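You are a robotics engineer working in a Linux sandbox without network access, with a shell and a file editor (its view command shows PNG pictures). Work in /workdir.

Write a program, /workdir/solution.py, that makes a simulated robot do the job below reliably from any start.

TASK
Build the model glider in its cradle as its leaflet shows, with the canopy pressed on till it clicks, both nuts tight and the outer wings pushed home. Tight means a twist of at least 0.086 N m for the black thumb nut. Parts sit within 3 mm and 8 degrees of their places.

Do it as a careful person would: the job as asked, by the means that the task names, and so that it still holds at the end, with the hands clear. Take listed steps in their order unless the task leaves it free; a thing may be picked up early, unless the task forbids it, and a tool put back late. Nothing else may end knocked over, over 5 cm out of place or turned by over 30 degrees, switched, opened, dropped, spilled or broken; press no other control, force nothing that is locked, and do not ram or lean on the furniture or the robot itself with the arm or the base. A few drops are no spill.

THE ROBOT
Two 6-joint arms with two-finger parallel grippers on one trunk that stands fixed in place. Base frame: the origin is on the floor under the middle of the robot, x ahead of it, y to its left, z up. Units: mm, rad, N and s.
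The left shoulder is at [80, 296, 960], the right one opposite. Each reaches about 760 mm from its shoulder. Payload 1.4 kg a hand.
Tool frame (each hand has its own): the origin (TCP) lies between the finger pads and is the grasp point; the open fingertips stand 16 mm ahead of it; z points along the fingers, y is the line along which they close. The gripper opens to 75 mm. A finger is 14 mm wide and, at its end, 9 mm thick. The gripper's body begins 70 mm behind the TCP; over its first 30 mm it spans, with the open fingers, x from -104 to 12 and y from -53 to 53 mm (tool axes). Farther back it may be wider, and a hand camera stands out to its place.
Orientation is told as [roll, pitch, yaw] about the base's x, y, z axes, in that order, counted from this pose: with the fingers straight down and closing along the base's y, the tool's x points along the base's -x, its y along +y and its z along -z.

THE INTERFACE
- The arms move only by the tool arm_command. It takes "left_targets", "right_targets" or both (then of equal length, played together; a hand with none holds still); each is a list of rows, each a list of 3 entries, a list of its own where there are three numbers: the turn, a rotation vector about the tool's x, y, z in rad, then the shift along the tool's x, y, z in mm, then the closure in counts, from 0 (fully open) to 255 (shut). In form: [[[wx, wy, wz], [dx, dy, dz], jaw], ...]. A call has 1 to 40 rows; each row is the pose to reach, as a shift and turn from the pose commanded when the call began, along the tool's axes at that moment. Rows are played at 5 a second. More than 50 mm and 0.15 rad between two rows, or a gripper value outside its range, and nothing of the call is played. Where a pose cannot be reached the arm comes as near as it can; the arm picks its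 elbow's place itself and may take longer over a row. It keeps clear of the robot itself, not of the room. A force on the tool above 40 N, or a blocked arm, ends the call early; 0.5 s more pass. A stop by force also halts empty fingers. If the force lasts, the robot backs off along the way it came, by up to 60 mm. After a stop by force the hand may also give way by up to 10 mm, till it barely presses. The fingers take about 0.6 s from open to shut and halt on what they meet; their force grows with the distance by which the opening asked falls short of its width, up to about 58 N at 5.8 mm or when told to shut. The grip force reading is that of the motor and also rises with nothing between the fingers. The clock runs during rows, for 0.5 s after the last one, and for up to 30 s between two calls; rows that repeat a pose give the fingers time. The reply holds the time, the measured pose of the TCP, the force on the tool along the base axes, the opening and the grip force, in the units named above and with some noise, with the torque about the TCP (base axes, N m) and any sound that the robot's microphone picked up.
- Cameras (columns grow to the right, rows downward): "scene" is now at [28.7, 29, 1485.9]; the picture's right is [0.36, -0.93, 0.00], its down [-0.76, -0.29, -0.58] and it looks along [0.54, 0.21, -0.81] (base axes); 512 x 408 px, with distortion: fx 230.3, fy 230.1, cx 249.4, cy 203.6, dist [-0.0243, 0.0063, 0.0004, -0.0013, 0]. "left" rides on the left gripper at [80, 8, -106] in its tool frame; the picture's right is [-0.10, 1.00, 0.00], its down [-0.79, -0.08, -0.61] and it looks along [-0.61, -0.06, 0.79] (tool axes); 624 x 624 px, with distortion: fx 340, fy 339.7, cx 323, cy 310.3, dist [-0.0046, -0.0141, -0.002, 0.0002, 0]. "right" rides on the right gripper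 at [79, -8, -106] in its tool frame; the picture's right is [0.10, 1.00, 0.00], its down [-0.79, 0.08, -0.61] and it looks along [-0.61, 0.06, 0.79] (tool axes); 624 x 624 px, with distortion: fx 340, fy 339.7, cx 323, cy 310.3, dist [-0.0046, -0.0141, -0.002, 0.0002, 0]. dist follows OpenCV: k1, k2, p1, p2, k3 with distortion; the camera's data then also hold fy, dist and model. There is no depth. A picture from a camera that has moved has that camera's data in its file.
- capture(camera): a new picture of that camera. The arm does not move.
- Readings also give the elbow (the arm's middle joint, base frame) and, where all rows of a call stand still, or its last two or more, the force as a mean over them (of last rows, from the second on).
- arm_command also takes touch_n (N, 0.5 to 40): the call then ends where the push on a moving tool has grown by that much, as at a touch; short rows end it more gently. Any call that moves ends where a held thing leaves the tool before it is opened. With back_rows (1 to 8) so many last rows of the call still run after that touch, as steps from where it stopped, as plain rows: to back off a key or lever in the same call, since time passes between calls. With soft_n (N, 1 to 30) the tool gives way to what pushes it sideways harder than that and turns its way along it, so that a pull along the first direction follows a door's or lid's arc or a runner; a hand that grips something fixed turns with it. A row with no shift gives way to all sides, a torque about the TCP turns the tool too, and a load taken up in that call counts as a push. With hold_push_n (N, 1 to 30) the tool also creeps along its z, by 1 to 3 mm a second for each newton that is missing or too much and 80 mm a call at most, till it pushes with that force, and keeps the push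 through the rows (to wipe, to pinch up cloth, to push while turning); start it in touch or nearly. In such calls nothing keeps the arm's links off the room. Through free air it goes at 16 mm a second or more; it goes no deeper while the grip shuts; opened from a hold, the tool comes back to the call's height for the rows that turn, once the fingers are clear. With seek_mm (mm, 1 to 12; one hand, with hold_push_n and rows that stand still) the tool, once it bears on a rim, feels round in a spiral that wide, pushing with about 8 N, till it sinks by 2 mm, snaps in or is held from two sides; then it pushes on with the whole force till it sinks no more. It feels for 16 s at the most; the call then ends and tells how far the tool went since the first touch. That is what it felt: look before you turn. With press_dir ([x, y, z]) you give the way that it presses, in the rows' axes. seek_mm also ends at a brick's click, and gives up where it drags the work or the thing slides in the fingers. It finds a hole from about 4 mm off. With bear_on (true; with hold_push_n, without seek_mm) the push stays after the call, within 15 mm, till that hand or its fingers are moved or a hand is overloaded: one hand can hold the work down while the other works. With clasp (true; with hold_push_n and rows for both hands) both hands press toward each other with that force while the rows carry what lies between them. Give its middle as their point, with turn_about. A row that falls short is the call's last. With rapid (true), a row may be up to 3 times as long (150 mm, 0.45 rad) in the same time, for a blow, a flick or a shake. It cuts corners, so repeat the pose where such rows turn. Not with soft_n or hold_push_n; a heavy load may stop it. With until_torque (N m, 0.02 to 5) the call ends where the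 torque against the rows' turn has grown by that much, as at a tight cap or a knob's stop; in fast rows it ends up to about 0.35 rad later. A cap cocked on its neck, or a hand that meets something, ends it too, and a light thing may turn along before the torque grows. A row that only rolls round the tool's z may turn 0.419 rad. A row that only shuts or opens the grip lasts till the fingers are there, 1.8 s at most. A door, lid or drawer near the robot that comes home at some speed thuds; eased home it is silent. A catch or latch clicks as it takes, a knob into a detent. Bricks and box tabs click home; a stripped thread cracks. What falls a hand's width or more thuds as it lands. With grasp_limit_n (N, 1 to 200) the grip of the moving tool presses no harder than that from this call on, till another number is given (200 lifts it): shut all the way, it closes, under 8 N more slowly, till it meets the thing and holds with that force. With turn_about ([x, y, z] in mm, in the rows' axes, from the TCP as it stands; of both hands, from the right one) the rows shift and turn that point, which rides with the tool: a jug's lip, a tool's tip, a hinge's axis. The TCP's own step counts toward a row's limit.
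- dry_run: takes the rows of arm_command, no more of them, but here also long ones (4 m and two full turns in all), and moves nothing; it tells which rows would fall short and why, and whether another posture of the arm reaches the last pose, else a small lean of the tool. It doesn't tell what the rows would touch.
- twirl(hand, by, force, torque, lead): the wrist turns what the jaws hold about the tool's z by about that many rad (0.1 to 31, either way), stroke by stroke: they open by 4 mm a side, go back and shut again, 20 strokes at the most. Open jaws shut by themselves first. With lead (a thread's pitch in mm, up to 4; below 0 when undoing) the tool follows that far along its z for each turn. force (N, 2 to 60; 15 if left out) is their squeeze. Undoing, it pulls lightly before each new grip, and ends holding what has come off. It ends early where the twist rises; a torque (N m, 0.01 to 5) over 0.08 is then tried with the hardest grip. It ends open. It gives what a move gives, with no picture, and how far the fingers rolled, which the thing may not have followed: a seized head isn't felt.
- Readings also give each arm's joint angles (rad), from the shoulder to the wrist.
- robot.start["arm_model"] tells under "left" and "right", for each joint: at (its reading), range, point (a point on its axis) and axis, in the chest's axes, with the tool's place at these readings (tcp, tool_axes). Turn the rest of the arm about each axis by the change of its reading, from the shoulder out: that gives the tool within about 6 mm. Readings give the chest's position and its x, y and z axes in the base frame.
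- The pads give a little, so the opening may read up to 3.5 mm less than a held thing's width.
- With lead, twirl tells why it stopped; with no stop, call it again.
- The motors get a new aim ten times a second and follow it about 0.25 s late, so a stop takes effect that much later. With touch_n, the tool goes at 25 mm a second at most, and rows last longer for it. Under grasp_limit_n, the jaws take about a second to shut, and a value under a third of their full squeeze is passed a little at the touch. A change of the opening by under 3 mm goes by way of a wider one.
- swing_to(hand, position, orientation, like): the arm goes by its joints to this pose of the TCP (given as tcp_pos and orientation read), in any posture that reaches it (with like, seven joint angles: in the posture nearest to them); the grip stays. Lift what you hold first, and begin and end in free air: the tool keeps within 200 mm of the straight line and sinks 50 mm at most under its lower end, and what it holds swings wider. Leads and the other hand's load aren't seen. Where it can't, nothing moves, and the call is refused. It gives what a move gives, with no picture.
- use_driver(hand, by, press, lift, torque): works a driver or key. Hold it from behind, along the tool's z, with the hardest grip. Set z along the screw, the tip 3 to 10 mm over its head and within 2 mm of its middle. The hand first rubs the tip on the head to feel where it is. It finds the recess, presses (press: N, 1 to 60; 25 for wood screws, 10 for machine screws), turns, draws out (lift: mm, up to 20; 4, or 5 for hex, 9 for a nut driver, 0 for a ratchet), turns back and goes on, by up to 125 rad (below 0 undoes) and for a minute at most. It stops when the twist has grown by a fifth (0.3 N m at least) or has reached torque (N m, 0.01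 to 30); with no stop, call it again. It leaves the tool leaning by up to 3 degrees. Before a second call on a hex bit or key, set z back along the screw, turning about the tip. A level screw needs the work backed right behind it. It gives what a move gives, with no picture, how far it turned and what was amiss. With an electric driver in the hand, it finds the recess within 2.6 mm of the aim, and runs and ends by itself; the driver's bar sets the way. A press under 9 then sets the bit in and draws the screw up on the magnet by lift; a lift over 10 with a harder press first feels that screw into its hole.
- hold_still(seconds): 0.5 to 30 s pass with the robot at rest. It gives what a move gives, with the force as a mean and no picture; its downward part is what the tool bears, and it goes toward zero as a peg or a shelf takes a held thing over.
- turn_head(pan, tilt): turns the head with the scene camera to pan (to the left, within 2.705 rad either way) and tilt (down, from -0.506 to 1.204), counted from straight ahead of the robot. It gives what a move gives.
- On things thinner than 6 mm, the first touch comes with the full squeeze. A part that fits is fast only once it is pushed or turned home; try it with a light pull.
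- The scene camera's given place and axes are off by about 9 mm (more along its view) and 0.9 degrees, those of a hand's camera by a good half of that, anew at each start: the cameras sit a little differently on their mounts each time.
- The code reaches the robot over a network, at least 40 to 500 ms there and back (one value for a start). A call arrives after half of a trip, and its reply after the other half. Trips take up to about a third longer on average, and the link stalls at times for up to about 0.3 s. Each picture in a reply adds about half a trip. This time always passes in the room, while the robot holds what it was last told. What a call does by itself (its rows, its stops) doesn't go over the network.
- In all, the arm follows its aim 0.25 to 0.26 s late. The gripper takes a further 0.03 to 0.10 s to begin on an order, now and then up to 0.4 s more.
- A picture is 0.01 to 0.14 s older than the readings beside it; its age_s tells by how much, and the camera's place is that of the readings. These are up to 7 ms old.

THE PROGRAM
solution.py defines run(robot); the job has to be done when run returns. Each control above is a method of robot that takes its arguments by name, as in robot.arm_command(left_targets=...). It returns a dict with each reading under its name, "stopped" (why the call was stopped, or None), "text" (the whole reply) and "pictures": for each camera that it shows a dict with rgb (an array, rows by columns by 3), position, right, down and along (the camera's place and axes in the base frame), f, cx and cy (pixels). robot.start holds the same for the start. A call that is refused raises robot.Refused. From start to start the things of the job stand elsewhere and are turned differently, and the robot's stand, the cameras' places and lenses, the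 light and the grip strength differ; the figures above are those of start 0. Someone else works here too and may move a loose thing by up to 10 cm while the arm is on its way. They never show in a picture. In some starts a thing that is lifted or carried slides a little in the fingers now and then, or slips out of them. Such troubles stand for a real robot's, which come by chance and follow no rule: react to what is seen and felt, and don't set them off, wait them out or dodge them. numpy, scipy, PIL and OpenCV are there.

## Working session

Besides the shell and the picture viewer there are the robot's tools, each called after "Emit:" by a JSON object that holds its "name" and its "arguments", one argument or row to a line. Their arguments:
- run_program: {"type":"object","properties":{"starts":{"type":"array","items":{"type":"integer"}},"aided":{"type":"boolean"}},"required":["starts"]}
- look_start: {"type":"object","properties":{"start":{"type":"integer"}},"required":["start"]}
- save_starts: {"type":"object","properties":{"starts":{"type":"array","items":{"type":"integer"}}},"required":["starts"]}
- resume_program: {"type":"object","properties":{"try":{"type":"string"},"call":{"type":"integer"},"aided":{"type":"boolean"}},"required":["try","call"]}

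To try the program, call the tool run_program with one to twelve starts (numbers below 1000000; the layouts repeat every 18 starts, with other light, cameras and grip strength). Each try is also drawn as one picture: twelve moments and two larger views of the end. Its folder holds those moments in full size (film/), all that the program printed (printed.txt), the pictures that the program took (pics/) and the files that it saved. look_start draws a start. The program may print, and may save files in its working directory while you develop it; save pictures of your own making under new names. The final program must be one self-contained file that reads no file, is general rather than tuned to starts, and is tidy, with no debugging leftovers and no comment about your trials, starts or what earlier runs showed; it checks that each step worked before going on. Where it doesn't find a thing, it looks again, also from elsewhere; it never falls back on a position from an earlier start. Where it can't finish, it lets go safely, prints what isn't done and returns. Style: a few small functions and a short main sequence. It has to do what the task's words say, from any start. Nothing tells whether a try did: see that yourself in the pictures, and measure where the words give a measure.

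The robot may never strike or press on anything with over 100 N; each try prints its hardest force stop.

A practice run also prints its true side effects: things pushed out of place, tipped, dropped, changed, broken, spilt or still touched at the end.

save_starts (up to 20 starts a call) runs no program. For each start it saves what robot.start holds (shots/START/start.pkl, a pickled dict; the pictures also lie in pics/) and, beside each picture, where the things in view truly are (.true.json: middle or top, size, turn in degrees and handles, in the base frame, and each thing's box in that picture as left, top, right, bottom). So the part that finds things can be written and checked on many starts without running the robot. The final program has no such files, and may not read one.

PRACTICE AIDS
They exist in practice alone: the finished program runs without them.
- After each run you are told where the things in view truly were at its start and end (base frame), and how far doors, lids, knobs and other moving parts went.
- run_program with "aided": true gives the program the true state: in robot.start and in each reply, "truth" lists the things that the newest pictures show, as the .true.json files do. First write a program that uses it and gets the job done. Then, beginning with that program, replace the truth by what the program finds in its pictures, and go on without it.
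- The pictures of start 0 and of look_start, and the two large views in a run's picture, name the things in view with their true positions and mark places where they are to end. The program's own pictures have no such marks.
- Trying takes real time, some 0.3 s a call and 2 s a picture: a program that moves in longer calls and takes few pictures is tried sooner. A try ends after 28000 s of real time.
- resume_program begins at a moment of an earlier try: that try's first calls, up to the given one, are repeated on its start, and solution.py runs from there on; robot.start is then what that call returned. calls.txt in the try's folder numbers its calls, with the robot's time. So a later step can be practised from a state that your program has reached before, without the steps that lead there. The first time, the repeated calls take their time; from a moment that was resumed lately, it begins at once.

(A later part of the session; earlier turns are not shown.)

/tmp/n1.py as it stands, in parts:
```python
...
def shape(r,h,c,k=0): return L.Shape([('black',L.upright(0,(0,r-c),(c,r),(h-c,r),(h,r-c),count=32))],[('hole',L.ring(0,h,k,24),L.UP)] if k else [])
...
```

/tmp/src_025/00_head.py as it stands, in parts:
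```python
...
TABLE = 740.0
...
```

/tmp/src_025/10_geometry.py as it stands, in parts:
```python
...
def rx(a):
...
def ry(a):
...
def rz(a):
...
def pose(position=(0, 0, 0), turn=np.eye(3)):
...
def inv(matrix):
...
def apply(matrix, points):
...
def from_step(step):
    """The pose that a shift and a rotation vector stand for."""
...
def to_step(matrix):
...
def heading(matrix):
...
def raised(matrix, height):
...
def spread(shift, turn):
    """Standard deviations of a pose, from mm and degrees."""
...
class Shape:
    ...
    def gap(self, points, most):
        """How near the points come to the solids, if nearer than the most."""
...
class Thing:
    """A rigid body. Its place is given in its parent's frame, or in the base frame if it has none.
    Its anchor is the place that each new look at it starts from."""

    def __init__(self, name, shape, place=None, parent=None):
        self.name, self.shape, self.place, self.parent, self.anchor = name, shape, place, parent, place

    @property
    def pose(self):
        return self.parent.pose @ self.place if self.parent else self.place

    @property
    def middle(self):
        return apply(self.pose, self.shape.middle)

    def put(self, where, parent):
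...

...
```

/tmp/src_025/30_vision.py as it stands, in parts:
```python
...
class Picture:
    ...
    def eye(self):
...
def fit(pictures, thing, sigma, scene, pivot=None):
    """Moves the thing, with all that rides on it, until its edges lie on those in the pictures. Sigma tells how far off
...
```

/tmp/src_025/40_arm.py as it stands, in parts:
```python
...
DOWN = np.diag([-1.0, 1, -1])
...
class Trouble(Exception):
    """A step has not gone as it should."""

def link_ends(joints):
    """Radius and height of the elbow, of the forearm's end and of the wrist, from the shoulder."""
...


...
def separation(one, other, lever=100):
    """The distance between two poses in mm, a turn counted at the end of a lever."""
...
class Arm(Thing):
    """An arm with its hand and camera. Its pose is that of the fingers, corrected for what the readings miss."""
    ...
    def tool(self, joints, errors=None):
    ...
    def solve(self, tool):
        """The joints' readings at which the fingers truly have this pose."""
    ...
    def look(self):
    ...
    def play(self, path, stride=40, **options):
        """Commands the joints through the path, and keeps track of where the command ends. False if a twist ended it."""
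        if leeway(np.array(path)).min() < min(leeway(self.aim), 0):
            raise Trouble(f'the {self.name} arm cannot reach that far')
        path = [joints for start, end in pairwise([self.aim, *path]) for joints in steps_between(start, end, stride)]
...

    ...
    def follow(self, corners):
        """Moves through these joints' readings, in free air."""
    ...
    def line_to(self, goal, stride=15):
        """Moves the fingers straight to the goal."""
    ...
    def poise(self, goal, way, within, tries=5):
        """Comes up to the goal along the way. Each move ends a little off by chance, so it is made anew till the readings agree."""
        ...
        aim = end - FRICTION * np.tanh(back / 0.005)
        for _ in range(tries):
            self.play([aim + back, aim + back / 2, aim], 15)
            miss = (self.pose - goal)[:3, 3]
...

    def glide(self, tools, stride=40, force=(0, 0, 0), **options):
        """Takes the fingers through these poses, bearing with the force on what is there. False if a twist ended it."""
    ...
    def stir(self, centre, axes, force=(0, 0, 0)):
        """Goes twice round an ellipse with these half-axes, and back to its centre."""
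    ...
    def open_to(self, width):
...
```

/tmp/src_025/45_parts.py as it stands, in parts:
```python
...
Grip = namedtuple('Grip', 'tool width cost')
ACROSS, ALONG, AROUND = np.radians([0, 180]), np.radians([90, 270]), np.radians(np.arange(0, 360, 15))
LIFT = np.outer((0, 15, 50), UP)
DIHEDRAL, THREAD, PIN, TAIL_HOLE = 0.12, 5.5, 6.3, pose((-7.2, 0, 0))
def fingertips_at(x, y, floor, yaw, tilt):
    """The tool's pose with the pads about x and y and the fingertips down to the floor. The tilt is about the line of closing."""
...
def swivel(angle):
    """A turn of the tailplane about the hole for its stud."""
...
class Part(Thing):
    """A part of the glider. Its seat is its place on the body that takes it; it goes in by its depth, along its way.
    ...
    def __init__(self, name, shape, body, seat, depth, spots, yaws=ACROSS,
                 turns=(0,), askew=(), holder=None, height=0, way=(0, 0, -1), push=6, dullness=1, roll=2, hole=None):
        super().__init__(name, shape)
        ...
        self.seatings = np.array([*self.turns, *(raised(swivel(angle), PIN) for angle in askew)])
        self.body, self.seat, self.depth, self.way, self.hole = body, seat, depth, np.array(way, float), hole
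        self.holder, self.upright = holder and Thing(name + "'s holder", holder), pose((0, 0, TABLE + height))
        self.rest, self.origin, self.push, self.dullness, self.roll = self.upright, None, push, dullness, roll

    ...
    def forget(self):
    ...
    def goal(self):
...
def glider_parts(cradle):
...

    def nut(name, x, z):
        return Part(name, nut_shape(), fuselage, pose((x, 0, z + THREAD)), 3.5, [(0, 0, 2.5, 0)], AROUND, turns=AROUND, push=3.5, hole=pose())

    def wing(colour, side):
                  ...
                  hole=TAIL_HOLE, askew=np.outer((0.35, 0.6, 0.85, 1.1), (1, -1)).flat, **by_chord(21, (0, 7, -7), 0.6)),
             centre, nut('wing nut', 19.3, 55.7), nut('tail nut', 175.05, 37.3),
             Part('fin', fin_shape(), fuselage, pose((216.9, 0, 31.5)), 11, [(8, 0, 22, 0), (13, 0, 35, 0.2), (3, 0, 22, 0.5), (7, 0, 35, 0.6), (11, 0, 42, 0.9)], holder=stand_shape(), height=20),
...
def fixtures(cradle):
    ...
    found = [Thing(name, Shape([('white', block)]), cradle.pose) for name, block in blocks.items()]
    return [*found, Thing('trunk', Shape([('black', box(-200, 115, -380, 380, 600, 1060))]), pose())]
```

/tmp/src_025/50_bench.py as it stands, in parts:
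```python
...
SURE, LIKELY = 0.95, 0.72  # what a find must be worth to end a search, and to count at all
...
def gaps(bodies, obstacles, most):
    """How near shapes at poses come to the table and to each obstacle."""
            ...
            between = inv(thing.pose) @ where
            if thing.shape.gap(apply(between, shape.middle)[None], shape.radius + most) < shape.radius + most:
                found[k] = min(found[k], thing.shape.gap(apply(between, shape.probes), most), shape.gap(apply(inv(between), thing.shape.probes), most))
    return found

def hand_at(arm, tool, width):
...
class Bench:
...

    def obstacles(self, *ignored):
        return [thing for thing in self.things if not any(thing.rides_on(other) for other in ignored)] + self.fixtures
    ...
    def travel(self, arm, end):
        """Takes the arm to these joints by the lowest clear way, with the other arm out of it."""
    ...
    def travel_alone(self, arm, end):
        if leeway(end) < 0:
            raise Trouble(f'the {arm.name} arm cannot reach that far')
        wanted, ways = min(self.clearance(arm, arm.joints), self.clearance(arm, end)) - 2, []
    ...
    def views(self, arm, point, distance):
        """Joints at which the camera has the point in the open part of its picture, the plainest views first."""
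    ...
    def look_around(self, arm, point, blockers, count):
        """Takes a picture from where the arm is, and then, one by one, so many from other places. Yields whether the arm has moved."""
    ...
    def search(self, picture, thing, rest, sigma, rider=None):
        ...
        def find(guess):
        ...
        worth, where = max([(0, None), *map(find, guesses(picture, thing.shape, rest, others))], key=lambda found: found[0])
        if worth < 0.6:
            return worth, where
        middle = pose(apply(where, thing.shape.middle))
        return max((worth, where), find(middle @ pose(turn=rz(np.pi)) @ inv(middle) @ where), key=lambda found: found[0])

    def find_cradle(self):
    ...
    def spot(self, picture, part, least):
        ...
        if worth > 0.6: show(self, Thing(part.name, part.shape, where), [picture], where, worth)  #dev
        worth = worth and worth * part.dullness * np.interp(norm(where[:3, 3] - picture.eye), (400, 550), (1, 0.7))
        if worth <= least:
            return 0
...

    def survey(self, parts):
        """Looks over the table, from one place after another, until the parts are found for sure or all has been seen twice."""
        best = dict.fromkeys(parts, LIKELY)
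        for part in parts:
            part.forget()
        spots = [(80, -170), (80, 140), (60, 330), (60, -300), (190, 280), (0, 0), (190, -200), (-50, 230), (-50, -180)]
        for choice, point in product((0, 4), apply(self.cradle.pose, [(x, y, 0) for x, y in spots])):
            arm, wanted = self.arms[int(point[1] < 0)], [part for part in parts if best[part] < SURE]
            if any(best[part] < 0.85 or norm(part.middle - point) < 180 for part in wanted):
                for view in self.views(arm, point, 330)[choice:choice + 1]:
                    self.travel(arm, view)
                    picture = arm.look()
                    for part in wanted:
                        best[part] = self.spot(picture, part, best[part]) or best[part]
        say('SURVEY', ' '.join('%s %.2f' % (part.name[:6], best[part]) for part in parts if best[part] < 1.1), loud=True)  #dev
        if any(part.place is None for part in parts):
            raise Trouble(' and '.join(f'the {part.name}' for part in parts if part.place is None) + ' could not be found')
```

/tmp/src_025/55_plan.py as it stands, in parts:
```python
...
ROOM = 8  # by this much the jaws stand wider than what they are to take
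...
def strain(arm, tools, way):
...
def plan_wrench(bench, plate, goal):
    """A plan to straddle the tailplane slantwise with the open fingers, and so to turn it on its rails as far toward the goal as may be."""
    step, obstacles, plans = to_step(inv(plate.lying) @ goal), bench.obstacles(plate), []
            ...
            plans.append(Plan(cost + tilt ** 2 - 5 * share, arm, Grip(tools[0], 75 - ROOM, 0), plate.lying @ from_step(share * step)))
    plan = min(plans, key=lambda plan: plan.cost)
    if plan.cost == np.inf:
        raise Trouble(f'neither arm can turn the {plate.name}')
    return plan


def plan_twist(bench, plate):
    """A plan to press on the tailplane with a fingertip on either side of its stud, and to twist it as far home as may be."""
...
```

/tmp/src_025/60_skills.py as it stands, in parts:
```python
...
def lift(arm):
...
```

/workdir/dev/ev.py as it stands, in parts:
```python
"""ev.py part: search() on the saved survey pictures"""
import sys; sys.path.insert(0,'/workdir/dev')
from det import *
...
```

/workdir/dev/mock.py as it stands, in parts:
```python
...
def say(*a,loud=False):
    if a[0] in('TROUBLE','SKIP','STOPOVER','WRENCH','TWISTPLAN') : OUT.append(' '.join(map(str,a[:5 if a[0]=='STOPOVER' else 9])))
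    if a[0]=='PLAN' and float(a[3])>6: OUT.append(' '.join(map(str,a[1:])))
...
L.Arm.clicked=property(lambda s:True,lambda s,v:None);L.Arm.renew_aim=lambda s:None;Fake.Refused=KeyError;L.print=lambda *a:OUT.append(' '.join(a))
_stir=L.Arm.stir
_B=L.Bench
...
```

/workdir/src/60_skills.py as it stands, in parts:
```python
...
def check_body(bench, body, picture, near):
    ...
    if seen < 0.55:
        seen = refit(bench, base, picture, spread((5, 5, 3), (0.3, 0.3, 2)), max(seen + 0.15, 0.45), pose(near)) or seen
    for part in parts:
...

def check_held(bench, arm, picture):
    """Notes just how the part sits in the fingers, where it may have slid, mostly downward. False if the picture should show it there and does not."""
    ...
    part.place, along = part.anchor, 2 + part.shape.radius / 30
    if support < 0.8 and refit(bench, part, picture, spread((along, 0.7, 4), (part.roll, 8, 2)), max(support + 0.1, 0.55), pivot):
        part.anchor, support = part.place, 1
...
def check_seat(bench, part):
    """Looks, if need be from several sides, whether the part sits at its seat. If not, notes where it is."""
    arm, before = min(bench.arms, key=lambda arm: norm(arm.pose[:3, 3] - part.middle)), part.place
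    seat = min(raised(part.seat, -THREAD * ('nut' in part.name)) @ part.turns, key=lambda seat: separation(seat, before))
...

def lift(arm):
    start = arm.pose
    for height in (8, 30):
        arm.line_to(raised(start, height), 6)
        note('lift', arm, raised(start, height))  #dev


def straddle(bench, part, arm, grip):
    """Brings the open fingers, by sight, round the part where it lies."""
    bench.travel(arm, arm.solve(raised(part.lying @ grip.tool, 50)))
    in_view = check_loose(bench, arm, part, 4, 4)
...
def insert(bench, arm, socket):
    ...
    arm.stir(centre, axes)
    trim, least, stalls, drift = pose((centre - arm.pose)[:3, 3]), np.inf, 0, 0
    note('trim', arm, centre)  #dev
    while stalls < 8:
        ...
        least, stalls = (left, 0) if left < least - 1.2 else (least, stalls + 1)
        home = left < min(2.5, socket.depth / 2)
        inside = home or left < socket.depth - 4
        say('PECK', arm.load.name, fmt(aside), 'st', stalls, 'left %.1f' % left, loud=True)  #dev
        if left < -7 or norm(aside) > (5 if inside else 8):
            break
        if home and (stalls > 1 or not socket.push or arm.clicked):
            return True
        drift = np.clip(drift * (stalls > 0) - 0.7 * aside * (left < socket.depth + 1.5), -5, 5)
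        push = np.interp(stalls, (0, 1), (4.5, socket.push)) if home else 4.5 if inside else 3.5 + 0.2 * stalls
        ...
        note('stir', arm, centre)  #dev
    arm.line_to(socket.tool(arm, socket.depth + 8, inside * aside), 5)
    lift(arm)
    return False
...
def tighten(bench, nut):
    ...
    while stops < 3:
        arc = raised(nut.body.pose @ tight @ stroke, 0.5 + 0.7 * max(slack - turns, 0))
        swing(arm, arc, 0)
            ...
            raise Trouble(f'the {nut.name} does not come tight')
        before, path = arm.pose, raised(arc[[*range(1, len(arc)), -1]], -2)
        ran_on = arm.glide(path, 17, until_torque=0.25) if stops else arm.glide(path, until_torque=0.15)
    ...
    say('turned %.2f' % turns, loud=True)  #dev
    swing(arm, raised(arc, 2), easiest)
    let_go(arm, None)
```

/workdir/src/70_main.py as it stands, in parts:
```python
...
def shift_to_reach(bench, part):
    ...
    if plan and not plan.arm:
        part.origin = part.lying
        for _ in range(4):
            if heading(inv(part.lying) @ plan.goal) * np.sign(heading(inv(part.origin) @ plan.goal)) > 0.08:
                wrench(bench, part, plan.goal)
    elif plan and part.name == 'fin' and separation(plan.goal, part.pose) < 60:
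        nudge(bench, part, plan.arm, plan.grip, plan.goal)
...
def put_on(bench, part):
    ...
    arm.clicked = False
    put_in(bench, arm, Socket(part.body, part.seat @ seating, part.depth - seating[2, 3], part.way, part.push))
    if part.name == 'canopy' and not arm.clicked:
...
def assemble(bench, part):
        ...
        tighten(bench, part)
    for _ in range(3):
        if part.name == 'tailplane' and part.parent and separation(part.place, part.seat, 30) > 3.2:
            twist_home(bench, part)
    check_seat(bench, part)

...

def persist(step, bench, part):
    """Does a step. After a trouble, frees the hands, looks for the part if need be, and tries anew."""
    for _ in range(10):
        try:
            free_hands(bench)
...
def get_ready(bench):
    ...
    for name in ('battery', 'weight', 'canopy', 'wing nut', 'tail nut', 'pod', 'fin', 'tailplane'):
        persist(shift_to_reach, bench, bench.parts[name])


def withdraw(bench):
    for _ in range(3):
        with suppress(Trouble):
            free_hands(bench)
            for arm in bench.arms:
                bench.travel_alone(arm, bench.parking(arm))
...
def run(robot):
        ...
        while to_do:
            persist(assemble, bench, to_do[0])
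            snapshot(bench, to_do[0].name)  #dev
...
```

```bash
cd /workdir; cat > /tmp/e1.py <<'E'
import sys; sys.path.insert(0,'/workdir/dev')
from ed import *
P,S,M,B,T='src/55_plan.py','src/60_skills.py','src/70_main.py','src/50_bench.py','src/45_parts.py'
# A: poke and press
fn(P,'plan_twist','''def plan_poke(bench, plate, poses):
    """The arm, and poses of its tool, that push the tailplane through these poses, with the shut fingers on its leading edge."""
    side, obstacles, best = -np.sign(heading(inv(poses[0]) @ poses[-1])), bench.obstacles(plate), (np.inf, None, None)
    for arm, span, height, yaw, tilt in product(bench.arms, (44, 55), (3, 9), np.radians(range(-45, 46, 15)), np.radians(range(20, 56, 7))):
        edge = np.array([0.24 * span - 24.2, side * span, height])
        points = [apply(poses[0], edge + (-10, 2 * side, 0)), *(apply(where, edge) for where in poses)]
        tools = np.array([pose(point, rz(yaw) @ ry(-tilt) @ DOWN) @ pose((13.8, 0, -7.7)) for point in points])
        cost = strain(arm, tools, LIFT).max() + (tilt - 0.7) ** 2 + 0.3 * yaw ** 2 + height / 10
        cost += cost < best[0] and crowding(arm, tools[0], -ROOM, LIFT, [plate, *obstacles])
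        cost += cost < best[0] and max(crowding(arm, tool, -ROOM, LIFT[:1], obstacles) for tool in tools[::-5])
        best = (cost, arm, tools) if cost < best[0] else best
    if not best[1]:
        raise Trouble(f'neither arm can push the {plate.name} round')
    say('POKE', best[1].name, '%.1f' % best[0], fmt(to_step(inv(poses[0]) @ best[2][1] @ pose((-13.8, 0, 7.7), DOWN)) * (1, 1, 1, 57, 57, 57), 0), loud=True)  #dev
    return best[1:]


def plan_press(bench, plate, start, end):
    """A plan to press on the tailplane with a fingertip on either side of its stud, and to twist it between these angles."""
    pressed = copy(plate)
    pressed.grips = [Grip(TAIL_HOLE @ fingertips_at(0, 0, 7.5, yaw, tilt), 30 - ROOM, (tilt - 0.3) ** 2 + 3 * yaw ** 2)
                     for yaw, tilt in product(np.radians(range(-40, 41, 10)), np.radians(range(10, 61, 5)))]
    plan = best_plan(bench.arms, pressed, plate.goal @ swivel(start), (plate.goal @ swivel(end))[None], LIFT, bench.obstacles(plate))
    if not plan:
        raise Trouble(f'neither arm can press on the {plate.name}')
    return plan
''')
sub(P,'''    plan = min(plans, key=lambda plan: plan.cost)
    if plan.cost == np.inf:
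        raise Trouble(f'neither arm can turn the {plate.name}')
    return plan
''','''    plan = min(plans, key=lambda plan: plan.cost)
    return plan if plan.cost < np.inf else None
''')
sub(P,'and so to turn it on its rails as far toward the goal as may be."""','and so to turn it on its rails as far toward the goal as may be, or None."""')
fn(S,'wrench','''def poke(bench, plate, poses):
    """Pushes the tailplane through these poses, with the shut fingers on its leading edge."""
    arm, tools = plan_poke(bench, plate, poses)
    bench.travel(arm, arm.solve(raised(tools[0], 50)))
    arm.open_to(0)
    arm.poise(tools[0], DOWNWARD, 1.5, 2)
    arm.glide(tools[1:])
    note('poked', arm, tools[-1])  #dev
    arm.line_to(pose(-8 * poses[-1][:3, 0]) @ tools[-1])
    lift(arm)
    arm.open_to(75)
    return arm


def wrench(bench, plate, plan):
    """Turns the tailplane on its rails, with one finger at its leading edge and one at its trailing edge."""
    _, arm, grip, end = plan
    say('WRENCH', arm.name, '%.1f' % _, fmt(to_step(grip.tool @ pose(turn=DOWN)) * (1, 1, 1, 57, 57, 57), 0), fmt(to_step(inv(plate.pose) @ end), 2), loud=True)  #dev
    straddle(bench, plate, arm, grip)
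    start, step = plate.pose, to_step(inv(plate.pose) @ end)
    tools = [pose(turn=rz(angle)) @ grip.tool for angle in np.sign(step[5]) * np.arange(0, 1, 0.04)]
    slack = sum(gaps(hand_at(arm, start @ tool, 75), [plate], 1)[1] > 0 for tool in tools[:15])
    arm.glide([*(start @ tool for tool in tools[1:slack]), *(start @ from_step(share * step) @ tools[slack] for share in np.linspace(0, 1, 20))])
    note('wrenched %d' % slack, arm, end @ tools[slack])  #dev
    arm.glide([end @ tool for tool in tools[slack::-1]])
    lift(arm)


def turn_on_rails(bench, plate, goal):
    """Turns the tailplane, where it lies too far off to be grasped, until it is at the goal."""
    plate.origin, way = plate.lying, np.sign(heading(inv(plate.lying) @ goal))
    for _ in range(5):
        if way * heading(inv(plate.lying) @ goal) < 0.1:
            return
        plan = plan_wrench(bench, plate, goal)
        if plan:
            wrench(bench, plate, plan)
            arm, plate.place = plan.arm, plan.goal
        else:
            rail = pose((0, 20 * way, 0))
            poses = [plate.lying @ rail @ pose(turn=rz(way * angle)) @ inv(rail) for angle in np.linspace(0, 0.25, 15)]
            arm, plate.place = poke(bench, plate, poses), poses[-1]
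        check_loose(bench, arm, plate, 5, 8)
        say('WRENCHED', fmt(to_step(inv(goal) @ plate.pose), 2), loud=True)  #dev
''')
fn(S,'twist_home','''def check_askew(bench, plate):
    """Notes how the tailplane hangs on its stud, where it leans on the pin until it drops home."""
    arm, middle = bench.nearest_arm(plate.goal[:3, 3]), plate.goal[:3, 3]
    leans = [TAIL_HOLE @ pose((0, 0, 4), rz(angle) @ ry(-0.1) @ rx(-0.2 * np.tanh(angle / 0.4))) @ inv(TAIL_HOLE) for angle in np.arange(-1.4, 1.5, 0.2)]
    for _ in bench.look_around(arm, middle, [], 3):
        plate.forget()
        check_body(bench, plate.body, arm.picture, middle)
        finds = []
        for lean in (pose(), *leans):
            plate.put(plate.goal @ lean, plate.body)
            finds.append((fit([arm.picture], plate, spread((1, 1, 2), (5, 4, 7)), bench.things, plate.pose @ TAIL_HOLE), plate.place))
        plate.place = max(finds, key=lambda find: find[0])[1]
        if refit(bench, plate, arm.picture, spread(1, 2), 0.55):
            say('TWIST', '%.2f' % max(find[0] for find in finds), fmt(to_step(inv(plate.seat) @ plate.place) * (1, 1, 1, 57, 57, 57), 0), loud=True)  #dev
            return
    plate.forget()
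    raise Trouble(f'the {plate.name} is not on its stud')


def press(bench, plate, start, end):
    """Twists the tailplane between these angles, with the fingertips on top of it, so that it drops onto the pin."""
    _, arm, grip, _ = plan_press(bench, plate, start, end)
    say('PRESS', arm.name, fmt(to_step(grip.tool @ pose(turn=DOWN)) * (1, 1, 1, 57, 57, 57), 0), loud=True)  #dev
    bench.travel(arm, arm.solve(raised(plate.goal @ swivel(start) @ grip.tool, 45)))
    check_body(bench, plate.body, arm.look(), plate.middle)
    arm.open_to(grip.width + ROOM)
    arm.poise(raised(plate.goal @ swivel(start) @ grip.tool, PIN + 4), DOWNWARD, 1.5, 2)
    for angle in np.linspace(start, end, 5):
        arm.stir(raised(plate.goal @ swivel(angle) @ grip.tool, -1.5), np.eye(3)[:2] * 2.2, 2 * DOWNWARD)
        note('twist %.2f' % angle, arm)  #dev
    arm.play([arm.joints])
    lift(arm)
    arm.open_to(75)


def twist_home(bench, plate):
    """Brings the tailplane round its stud and down over its pin."""
    for _ in range(6):
        check_askew(bench, plate)
        if separation(plate.place, plate.seat, 30) < 2.8:
            return
        start = heading(plate.place)
        end = np.copysign(0.12, -start)
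        if abs(start) > 0.22:
            poke(bench, plate, [plate.goal @ swivel(angle) for angle in np.linspace(start, end, 38)])
        else:
            press(bench, plate, start, end)
''')
sub(M,'''        part.origin = part.lying
        for _ in range(4):
            if heading(inv(part.lying) @ plan.goal) * np.sign(heading(inv(part.origin) @ plan.goal)) > 0.08:
                wrench(bench, part, plan.goal)
''','''        turn_on_rails(bench, part, plan.goal)
''')
sub(M,'''    for _ in range(3):
        if part.name == 'tailplane' and part.parent and separation(part.place, part.seat, 30) > 3.2:
            twist_home(bench, part)
''','''    if part.name == 'tailplane':
        twist_home(bench, part)
''')
sub(M,"part.depth - seating[2, 3], part.way, part.push))","part.depth - seating[2, 3], part.way, part.push * (seating[2, 3] < 1)))")
sub(M,'''        persist(shift_to_reach, bench, bench.parts[name])
''','''        with suppress(Trouble):
            persist(shift_to_reach, bench, bench.parts[name], 3)
''')
sub(M,"def persist(step, bench, part):","def persist(step, bench, part, tries):")
sub(M,"    for _ in range(10):\n        try:","    for _ in range(tries):\n        try:")
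sub(M,"persist(assemble, bench, to_do[0])","persist(assemble, bench, to_do[0], 10)")
sub(B,'''    def obstacles(self, *ignored):''','''    def nearest_arm(self, point):
        return min(self.arms, key=lambda arm: norm(arm.pose[:3, 3] - point))

    def obstacles(self, *ignored):''')
sub(S,"arm, before = min(bench.arms, key=lambda arm: norm(arm.pose[:3, 3] - part.middle)), part.place","arm, before = bench.nearest_arm(part.middle), part.place")
# C: nuts
sub(S,"arc = raised(nut.body.pose @ tight @ stroke, 0.5 + 0.7 * max(slack - turns, 0))","arc = raised(nut.body.pose @ tight @ stroke, (1 if stops else 1.8) + 0.5 * max(slack - turns, 0))")
sub(S,"raised(arc[[*range(1, len(arc)), -1]], -2)","raised(arc[[*range(1, len(arc)), -1]], -2 * (slack - turns > 3))")
sub(S,"spread((5, 5, 3), (0.3, 0.3, 2))","spread((5, 5, 3), (0.3, 0.3, 0.8))")
sub(S,'''    swing(arm, raised(arc, 2), easiest)
    let_go(arm, None)
''','''    swing(arm, raised(arc, 2), easiest)
    let_go(arm, None)
    check_heading(bench, bench.parts[nut.clamps], arm.look())
''')
sub(S,'''def check_held(''','''def check_heading(bench, plate, picture):
    """Notes how far a plate is turned within the play of its stud and pin."""
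    for _ in range(2):
        check_body(bench, plate.body, picture, plate.middle)
        refit(bench, plate, picture, spread(0.5, (0.3, 0.3, 1.5)), 0.45)
        plate.place = plate.anchor = plate.seat @ pose(turn=rz(heading(plate.place)))
    say('HEADING', plate.name, '%.1f' % np.degrees(heading(plate.place)), loud=True)  #dev


def check_held(''')
sub(T,'''    def nut(name, x, z):
        return Part(name, nut_shape(), fuselage, pose((x, 0, z + THREAD)), 3.5, [(0, 0, 2.5, 0)], AROUND, turns=AROUND, push=3.5, hole=pose())
''','''    def nut(name, plate, x, z):
        return Part(name, nut_shape(), fuselage, pose((x, 0, z + THREAD)), 3.5, [(0, 0, 2.5, 0)], AROUND, turns=AROUND, push=3.5, hole=pose(), clamps=plate)
''')
sub(T,"nut('wing nut', 19.3, 55.7), nut('tail nut', 175.05, 37.3)","nut('wing nut', 'wing centre', 19.3, 55.7), nut('tail nut', 'tailplane', 175.05, 37.3)")
sub(T,"roll=2, hole=None):","roll=2, hole=None, clamps=None):")
sub(T,"self.body, self.seat, self.depth, self.way, self.hole = body, seat, depth, np.array(way, float), hole","self.body, self.seat, self.depth, self.way, self.hole, self.clamps = body, seat, depth, np.array(way, float), hole, clamps")
# D
sub(S,"if support < 0.8 and refit(bench, part, picture, spread((along, 0.7, 4), (part.roll, 8, 2)), max(support + 0.1, 0.55), pivot):","if support < 0.7 and refit(bench, part, picture, spread((along, 0.7, 4), (part.roll, 8, 2)), max(support + 0.18, 0.6), pivot):")
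fn(S,'lift','''def lift(arm):
    """Raises the hand straight up, or, at the end of its reach, from the shoulder."""
    start = arm.pose
    try:
        for height in (8, 30):
            arm.line_to(raised(start, height), 6)
            note('lift', arm, raised(start, height))  #dev
    except OutOfReach:
        arm.follow([arm.joints - (0, 0.06, 0, 0, 0, 0)])
''')
sub('src/40_arm.py','''def link_ends(''','''class OutOfReach(Trouble):
    """A move would take a joint past its limit."""


def link_ends(''')
sub('src/40_arm.py',"raise Trouble(f'the {self.name} arm cannot reach that far')","raise OutOfReach(f'the {self.name} arm cannot reach that far')")
sub(B,"raise Trouble(f'the {arm.name} arm cannot reach that far')","raise OutOfReach(f'the {arm.name} arm cannot reach that far')")
sub(S,'''    trim, least, stalls, drift = pose((centre - arm.pose)[:3, 3]), np.inf, 0, 0
''','''    trim, least, stalls, drift, home = pose((centre - arm.pose)[:3, 3]), np.inf, 0, 0, False
''')
sub(S,'''        home = left < min(2.5, socket.depth / 2)
        inside = home or left < socket.depth - 4
''','''        was_home, home = home, left < (min(2.5, socket.depth / 2) if socket.push else 0.4 * socket.depth)
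        inside = home or left < socket.depth - 4
''')
sub(S,'''        if left < -7 or norm(aside) > (5 if inside else 8):
            break
        if home and (stalls > 1 or not socket.push or arm.clicked):
            return True
''','''        astray = left < -7 or norm(aside) > (5 if inside else 8)
        if was_home if astray else home and (stalls > 1 or not socket.push or arm.clicked):
            return True
        if astray:
            break
''')
sub(S,'''    arm.line_to(socket.tool(arm, socket.depth + 8, inside * aside), 5)
''','''    with suppress(OutOfReach):
        arm.line_to(socket.tool(arm, socket.depth + 8, inside * aside), 5)
''')
# E
sub(T,"box(-200, 115, -380, 380, 600, 1060)","box(-200, 160, -380, 380, 600, 1060)")
sub(B,'''                found[k] = min(found[k], thing.shape.gap(apply(between, shape.probes), most), shape.gap(apply(inv(between), thing.shape.probes), most))
''','''                gap = min(thing.shape.gap(apply(between, shape.probes), most + thing.berth), shape.gap(apply(inv(between), thing.shape.probes), most + thing.berth))
                found[k] = min(found[k], gap - thing.berth)
''')
sub(B,"shape.radius + most) < shape.radius + most:","np.inf) < shape.radius + most + thing.berth:")
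sub('src/10_geometry.py','''    Its anchor is the place that each new look at it starts from."""

''','''    Its anchor is the place that each new look at it starts from."""
    berth = 0  # how much farther than from other things the hands keep from it

''')
sub(T,'''    @property
    def on_holder(self):''','''    @property
    def berth(self):
        return 4 * (self.name == 'pod' and self.parent is None)

    @property
    def on_holder(self):''')
E
python3 /tmp/e1.py; grep -n "def gaps" -A12 src/50_bench.py; cat dev/ev.py
```

```text
7:def gaps(bodies, obstacles, most):
8-    """How near shapes at poses come to the table and to each obstacle."""
9-    found = np.full(1 + len(obstacles), float(most))
10-    for shape, where in bodies:
11-        found[0] = min(found[0], apply(where, shape.corners)[:, 2].min() - TABLE)
12-        for k, thing in enumerate(obstacles, 1):
13-            between = inv(thing.pose) @ where
14-            if thing.shape.gap(apply(between, shape.middle)[None], np.inf) < shape.radius + most + thing.berth:
15-                gap = min(thing.shape.gap(apply(between, shape.probes), most + thing.berth), shape.gap(apply(inv(between), thing.shape.probes), most + thing.berth))
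16-                found[k] = min(found[k], gap - thing.berth)
17-    return found
18-
19-
"""ev.py part: search() on the saved survey pictures"""
import sys; sys.path.insert(0,'/workdir/dev')
from det import *
from multiprocessing import Pool
SV=pickle.load(open('/workdir/dev/sv.pkl','rb'));B=bench(0)
for q in B.parts.values():
    q.forget()
    if q.holder: q.holder.place=None
def one(a):
    k,name=a;e=SV[k];p=logs.picture(L,e);B.cradle.place=e['cradle'];B.fixtures=L.fixtures(B.cradle);part=B.parts[name];T=e['true'][name]
    mid=L.apply(T,part.shape.middle);shown=p.shows(L.apply(T,part.shape.skin),[B.cradle]).mean()
    w,where=B.search(p,part,part.upright,L.spread((4,4,1),(.3,.3,5)));w*=part.dullness
    err=np.inf if where is None else min(np.linalg.norm(L.apply(where,part.shape.middle)-L.apply(e['true'][n],part.shape.middle)) for n in e['true'] if n==name or n[-3:]==name[-3:]=='nut')
    turn=0 if where is None or len(part.turns)>1 else abs(L.heading(L.inv(T)@where))
    if where is not None: w*=np.interp(np.linalg.norm(where[:3,3]-p.eye),(400,550),(1,.7))
    return k,shown,np.linalg.norm(mid-p.eye),w,err,turn
if __name__=='__main__':
  for name in sys.argv[1].split(','):
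    t0=time.time();R=np.array(Pool(2).map(one,[(k,name) for k in range(0,len(SV),int(sys.argv[2]))]));np.save('/tmp/ev.npy',R)
    vis=(R[:,1]>.8)&(R[:,2]<450);ok=(R[:,4]<12)&(R[:,5]<.3);P=lambda v:np.percentile(v,[0,10,50,90,100]).round(2) if len(v) else ''
    print(name,'visible',vis.sum(),'found',(vis&ok).sum(),P(R[vis&ok,3]),'| wrong turn',np.sort(R[(R[:,4]<12)&~ok,3])[::-1][:6].round(2),'| false',np.sort(R[R[:,4]>=12,3])[::-1][:8].round(2),'%.0fs'%(time.time()-t0))
```

```bash
cd /workdir; cat > /tmp/e2.py <<'E'
import sys; sys.path.insert(0,'/workdir/dev')
from ed import *
P,S,M,B,T='src/55_plan.py','src/60_skills.py','src/70_main.py','src/50_bench.py','src/45_parts.py'
fn(B,'gaps','''def gaps(bodies, obstacles, most):
    """How near shapes at poses come to the table and to each obstacle."""
    found = np.full(1 + len(obstacles), float(most))
    for shape, where in bodies:
        found[0] = min(found[0], apply(where, shape.corners)[:, 2].min() - TABLE)
        for k, thing in enumerate(obstacles, 1):
            between, far = inv(thing.pose) @ where, most + thing.berth
            if thing.shape.gap(apply(between, shape.middle)[None], shape.radius + far) < shape.radius + far:
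                gap = min(thing.shape.gap(apply(between, shape.probes), far), shape.gap(apply(inv(between), thing.shape.probes), far))
                found[k] = min(found[k], gap - thing.berth)
    return found
''')
sub(S,'''    let_go(arm, None)
    check_heading(''','''    let_go(arm, None)
    nut.place = tight
    check_heading(''')
sub(B,'''        if worth < 0.6:
            return worth, where
        middle = pose(apply(where, thing.shape.middle))
        return max((worth, where), find(middle @ pose(turn=rz(np.pi)) @ inv(middle) @ where), key=lambda found: found[0])
''','''        if worth < 0.45:
            return worth, where
        middle, turns = pose(apply(where, thing.shape.middle)), (np.pi,) if worth > SURE else (np.pi, 0.5, -0.5, 1.1, -1.1, 2.6, -2.6)
        return max([(worth, where), *(find(middle @ pose(turn=rz(turn)) @ inv(middle) @ where) for turn in turns)], key=lambda found: found[0])
''')
sub(B,'''        worth = worth and worth * part.dullness * np.interp(norm(where[:3, 3] - picture.eye), (400, 550), (1, 0.7))
''','''        if worth * part.dullness > 0.55:
            part.hints.append((worth, where[:3, 3]))
        worth = worth and worth * part.dullness * np.interp(norm(where[:3, 3] - picture.eye), (400, 550), (1, 0.7))
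''')
fn(B,'survey','''    def survey(self, parts):
        """Looks over the table, from one place after another, and closer wherever a part may have shown, until all are found for sure or all has been seen twice."""
        def look_at(point, distance, choice):
            for arm in sorted(self.arms, key=lambda arm: -arm.side * point[1]):
                for view in self.views(arm, point, distance)[choice:choice + 1]:
                    self.travel(arm, view)
                    picture = arm.look()
                    best.update({part: self.spot(picture, part, best[part]) or best[part] for part in parts if best[part] < SURE})
                    return

        best = dict.fromkeys(parts, LIKELY)
        for part in parts:
            part.forget()
            part.hints = []
        spots = [(80, -170), (80, 140), (60, 330), (60, -300), (190, 280), (0, 0), (190, -200), (-50, 230), (-50, -180), (-100, 340)]
        for choice in (0, 4):
            for point in apply(self.cradle.pose, [(x, y, 0) for x, y in spots]):
                if min(best.values()) < 0.85:
                    look_at(point, 330, choice)
            for part, rank in product(parts, range(3)):
                if best[part] < SURE and part.hints:
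                    part.hints.sort(key=lambda hint: hint[0])
                    look_at(part.hints.pop()[1], 250, choice + 3 * rank)
        say('SURVEY', ' '.join('%s %.2f' % (part.name[:6], best[part]) for part in parts if best[part] < 1.1), loud=True)  #dev
        if any(part.place is None for part in parts):
            raise Trouble(' and '.join(f'the {part.name}' for part in parts if part.place is None) + ' could not be found')
''')
sub(T,"self.rest, self.origin, self.push, self.dullness, self.roll = self.upright, None, push, dullness, roll","self.rest, self.origin, self.hints, self.push, self.dullness, self.roll = self.upright, None, [], push, dullness, roll")
sub('dev/mock.py',"'WRENCH','TWISTPLAN')","'WRENCH','POKE','PRESS')")
sub('dev/mock.py',"_stir=L.Arm.stir","""def ck(b,p):
    p.n=getattr(p,'n',0)+1
    if p.n==2: p.place=p.seat@L.raised(L.swivel(0.1),5)
    if p.n==3: p.place=p.seat
L.check_askew=ck""")
E
python3 /tmp/e2.py; export OMP_NUM_THREADS=1; (python3 dev/mock.py "[0,1,2,3,4,5,6,7,8]" > /tmp/ma.txt 2>&1 &  python3 dev/mock.py "range(9,18)" > /tmp/mb.txt 2>&1; wait); cat /tmp/ma.txt /tmp/mb.txt | cut -c1-700
```

```text
0 26s 355 calls STOPOVER pod left 1.1 [474.0 351.3 740.0 0.0 0.0 1.6] | STOPOVER fin left 1.4 [610.8 271.0 760.0 0.0 0.0 0.3] | STOPOVER tailplane None 0.0 [0.0 0.0 0.0 0.0 0.0 1.0] | WRENCH left -2.0 [-4 6 18 -20 -36 -54] [0.00 0.00 0.00 0.00 0.00 0.84] | WRENCH right -3.1 [-4 7 17 -22 -41 -53] [0.00 0.00 0.00 0.00 0.00 0.12] | POKE left 0.7 [-11 55 3 -33 -40 -73] | PRESS left [-14 -1 24 3 -40 10] | st left24 | st left17
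1 24s 375 calls STOPOVER battery left 0.9 [434.0 285.0 740.0 0.0 0.0 3.1] | STOPOVER canopy left 2.2 [414.0 365.0 740.0 0.0 0.0 1.6] | STOPOVER pod left 1.0 [474.0 201.3 740.0 0.0 0.0 1.6] | STOPOVER fin left 1.4 [613.2 231.0 760.0 0.0 0.0 0.1] | POKE right 1.2 [-11 -55 3 39 -37 87] | PRESS left [-14 0 24 0 -40 0] | st left24 | st left14 | fin left 6.1 [3 0 57 0 -50 0] 
2 13s 330 calls STOPOVER fin left 1.6 [594.0 73.4 760.0 0.0 0.0 0.1] | POKE right 1.0 [-11 -55 3 33 -31 88] | PRESS right [-14 -1 24 3 -40 10] | st right24 | st right12
3 12s 340 calls STOPOVER fin left 1.3 [530.4 176.9 760.0 0.0 0.0 0.5] | POKE right 1.1 [-11 -55 3 33 -31 88] | PRESS left [-13 5 23 -16 -43 -38] | st left24 | st left8
4 17s 358 calls STOPOVER tail nut left 2.5 [444.0 275.0 740.0 -0.0 -0.0 -2.9] | STOPOVER pod right 2.5 [420.3 175.0 740.0 0.0 0.0 0.0] | STOPOVER fin left 1.2 [557.2 171.0 760.0 0.0 0.0 0.1] | POKE right 0.5 [-11 -55 3 7 -40 19] | PRESS left [-14 0 24 0 -35 0] | st left24 | st left18
5 16s 331 calls STOPOVER canopy left 2.6 [504.0 425.0 740.0 0.0 0.0 1.6] | STOPOVER fin left 1.1 [565.0 236.3 760.0 0.0 0.0 -0.0] | POKE left 0.9 [-11 55 3 -33 -31 -88] | PRESS left [-13 0 24 0 -30 0] | st left24 | st left21
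6 30s 340 calls STOPOVER pod left 2.7 [401.4 252.4 740.0 0.0 0.0 0.8] | STOPOVER tailplane None 0.0 [-8.2 -5.7 0.0 0.0 0.0 0.6] | WRENCH left -2.9 [-3 5 18 -17 -32 -55] [-8.19 -5.74 0.00 0.00 0.00 0.61] | STOPOVER canopy left 3.2 [404.0 375.0 740.0 0.0 0.0 1.6] | POKE left 0.5 [-14 44 3 -6 -33 -19] | PRESS left [-13 0 24 0 -30 0] | st left24 | st left24
7 16s 356 calls STOPOVER pod left 1.5 [391.4 397.6 740.0 0.0 0.0 -0.8] | STOPOVER fin left 1.2 [526.0 191.0 760.0 0.0 0.0 0.5] | POKE right 0.6 [-14 -44 3 21 -45 46] | PRESS left [-13 5 23 -16 -43 -38] | st left24 | st left8
8 15s 330 calls STOPOVER tailplane None 0.0 [0.0 0.0 0.0 0.0 0.0 -0.4] | WRENCH right -3.2 [-3 -4 19 12 -23 56] [0.00 0.00 0.00 0.00 0.00 -0.38] | POKE right 0.6 [-14 -44 3 21 -45 46] | PRESS left [-13 5 23 -16 -43 -38] | st left24 | st left8
9 18s 326 calls STOPOVER fin left 1.3 [570.6 133.5 760.0 0.0 0.0 -0.1] | POKE right 0.4 [-11 -55 3 7 -40 19] | PRESS right [-14 -1 24 3 -40 10] | st right24 | st right17
10 18s 329 calls STOPOVER canopy left 2.3 [424.0 475.0 740.0 0.0 0.0 -1.6] | STOPOVER pod left 1.1 [341.4 477.6 740.0 0.0 0.0 -0.8] | POKE left 0.5 [-11 55 3 -10 -33 -33] | PRESS left [-13 0 24 0 -30 0] | st left24 | st left24
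11 17s 342 calls STOPOVER pod left 1.0 [440.3 105.0 740.0 0.0 0.0 0.0] | STOPOVER fin left 1.3 [561.4 135.3 760.0 0.0 0.0 0.2] | POKE right 0.4 [-11 -55 3 7 -40 19] | PRESS right [-14 -1 24 3 -40 10] | st right24 | st right17
12 14s 359 calls STOPOVER canopy left 2.6 [454.0 275.0 740.0 0.0 0.0 0.0] | STOPOVER pod left 1.1 [434.0 191.3 740.0 0.0 0.0 1.6] | STOPOVER fin left 1.7 [623.2 49.7 760.0 0.0 0.0 0.0] | POKE right 1.0 [-11 -55 3 33 -31 88] | PRESS right [-14 -1 24 3 -40 10] | st right24 | st right12
13 16s 351 calls STOPOVER pod left 1.5 [420.3 305.0 740.0 0.0 0.0 0.0] | STOPOVER fin left 1.4 [586.6 131.2 760.0 0.0 0.0 0.1] | STOPOVER tailplane None 0.0 [0.0 0.0 0.0 0.0 0.0 -0.4] | WRENCH right -3.2 [-3 -5 18 15 -27 55] [0.00 0.00 0.00 0.00 0.00 -0.38] | POKE right 0.4 [-11 -55 3 7 -40 19] | PRESS right [-14 -1 24 3 -40 10] | st right24 | st right17
14 16s 298 calls STOPOVER tail nut left 2.1 [414.0 195.0 740.0 -0.0 -0.0 -2.4] | st right24 | st right24
15 28s 314 calls STOPOVER canopy left 2.1 [454.0 285.0 740.0 0.0 0.0 1.6] | STOPOVER tail nut left 4.5 [374.0 345.0 740.0 0.0 0.0 -0.3] | st right24 | st right22
16 22s 315 calls STOPOVER weight left 1.1 [414.0 265.0 740.0 -0.0 -0.0 -2.9] | STOPOVER tail nut left 2.1 [494.0 245.0 740.0 0.0 0.0 3.1] | st right24 | st right22
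17 16s 318 calls STOPOVER tailplane None 0.0 [0.0 0.0 0.0 0.0 0.0 -0.4] | WRENCH right -3.2 [-2 -3 19 10 -18 56] [0.00 0.00 0.00 0.00 0.00 -0.38] | POKE right 1.0 [-11 -55 3 33 -31 88] | PRESS right [-14 -1 24 3 -40 10] | st right24 | st right12
```

```bash
cd /workdir; python3 - <<'E'
import sys; sys.path.insert(0,'/workdir/dev')
from ed import *
sub('src/55_plan.py',"(44, 55), (3, 9)","(44, 52), (3, 9)")
sub('src/55_plan.py',"+ height / 10\n","+ height / 10 + span / 40\n")
E
export OMP_NUM_THREADS=1; python3 dev/mock.py "[1,2,5]" | grep -o -E "^[0-9]+ |POKE[^|]*|TROUBLE[^|]*"; python3 dev/build.py dev/x0.py; cp -r src old/src_026
```

```text
1 
POKE right 2.6 [-12 -52 3 39 -37 87] 
2 
POKE right 2.5 [-12 -52 3 33 -31 88] 
5 
POKE left 2.4 [-12 52 3 -27 -26 -90] 
```

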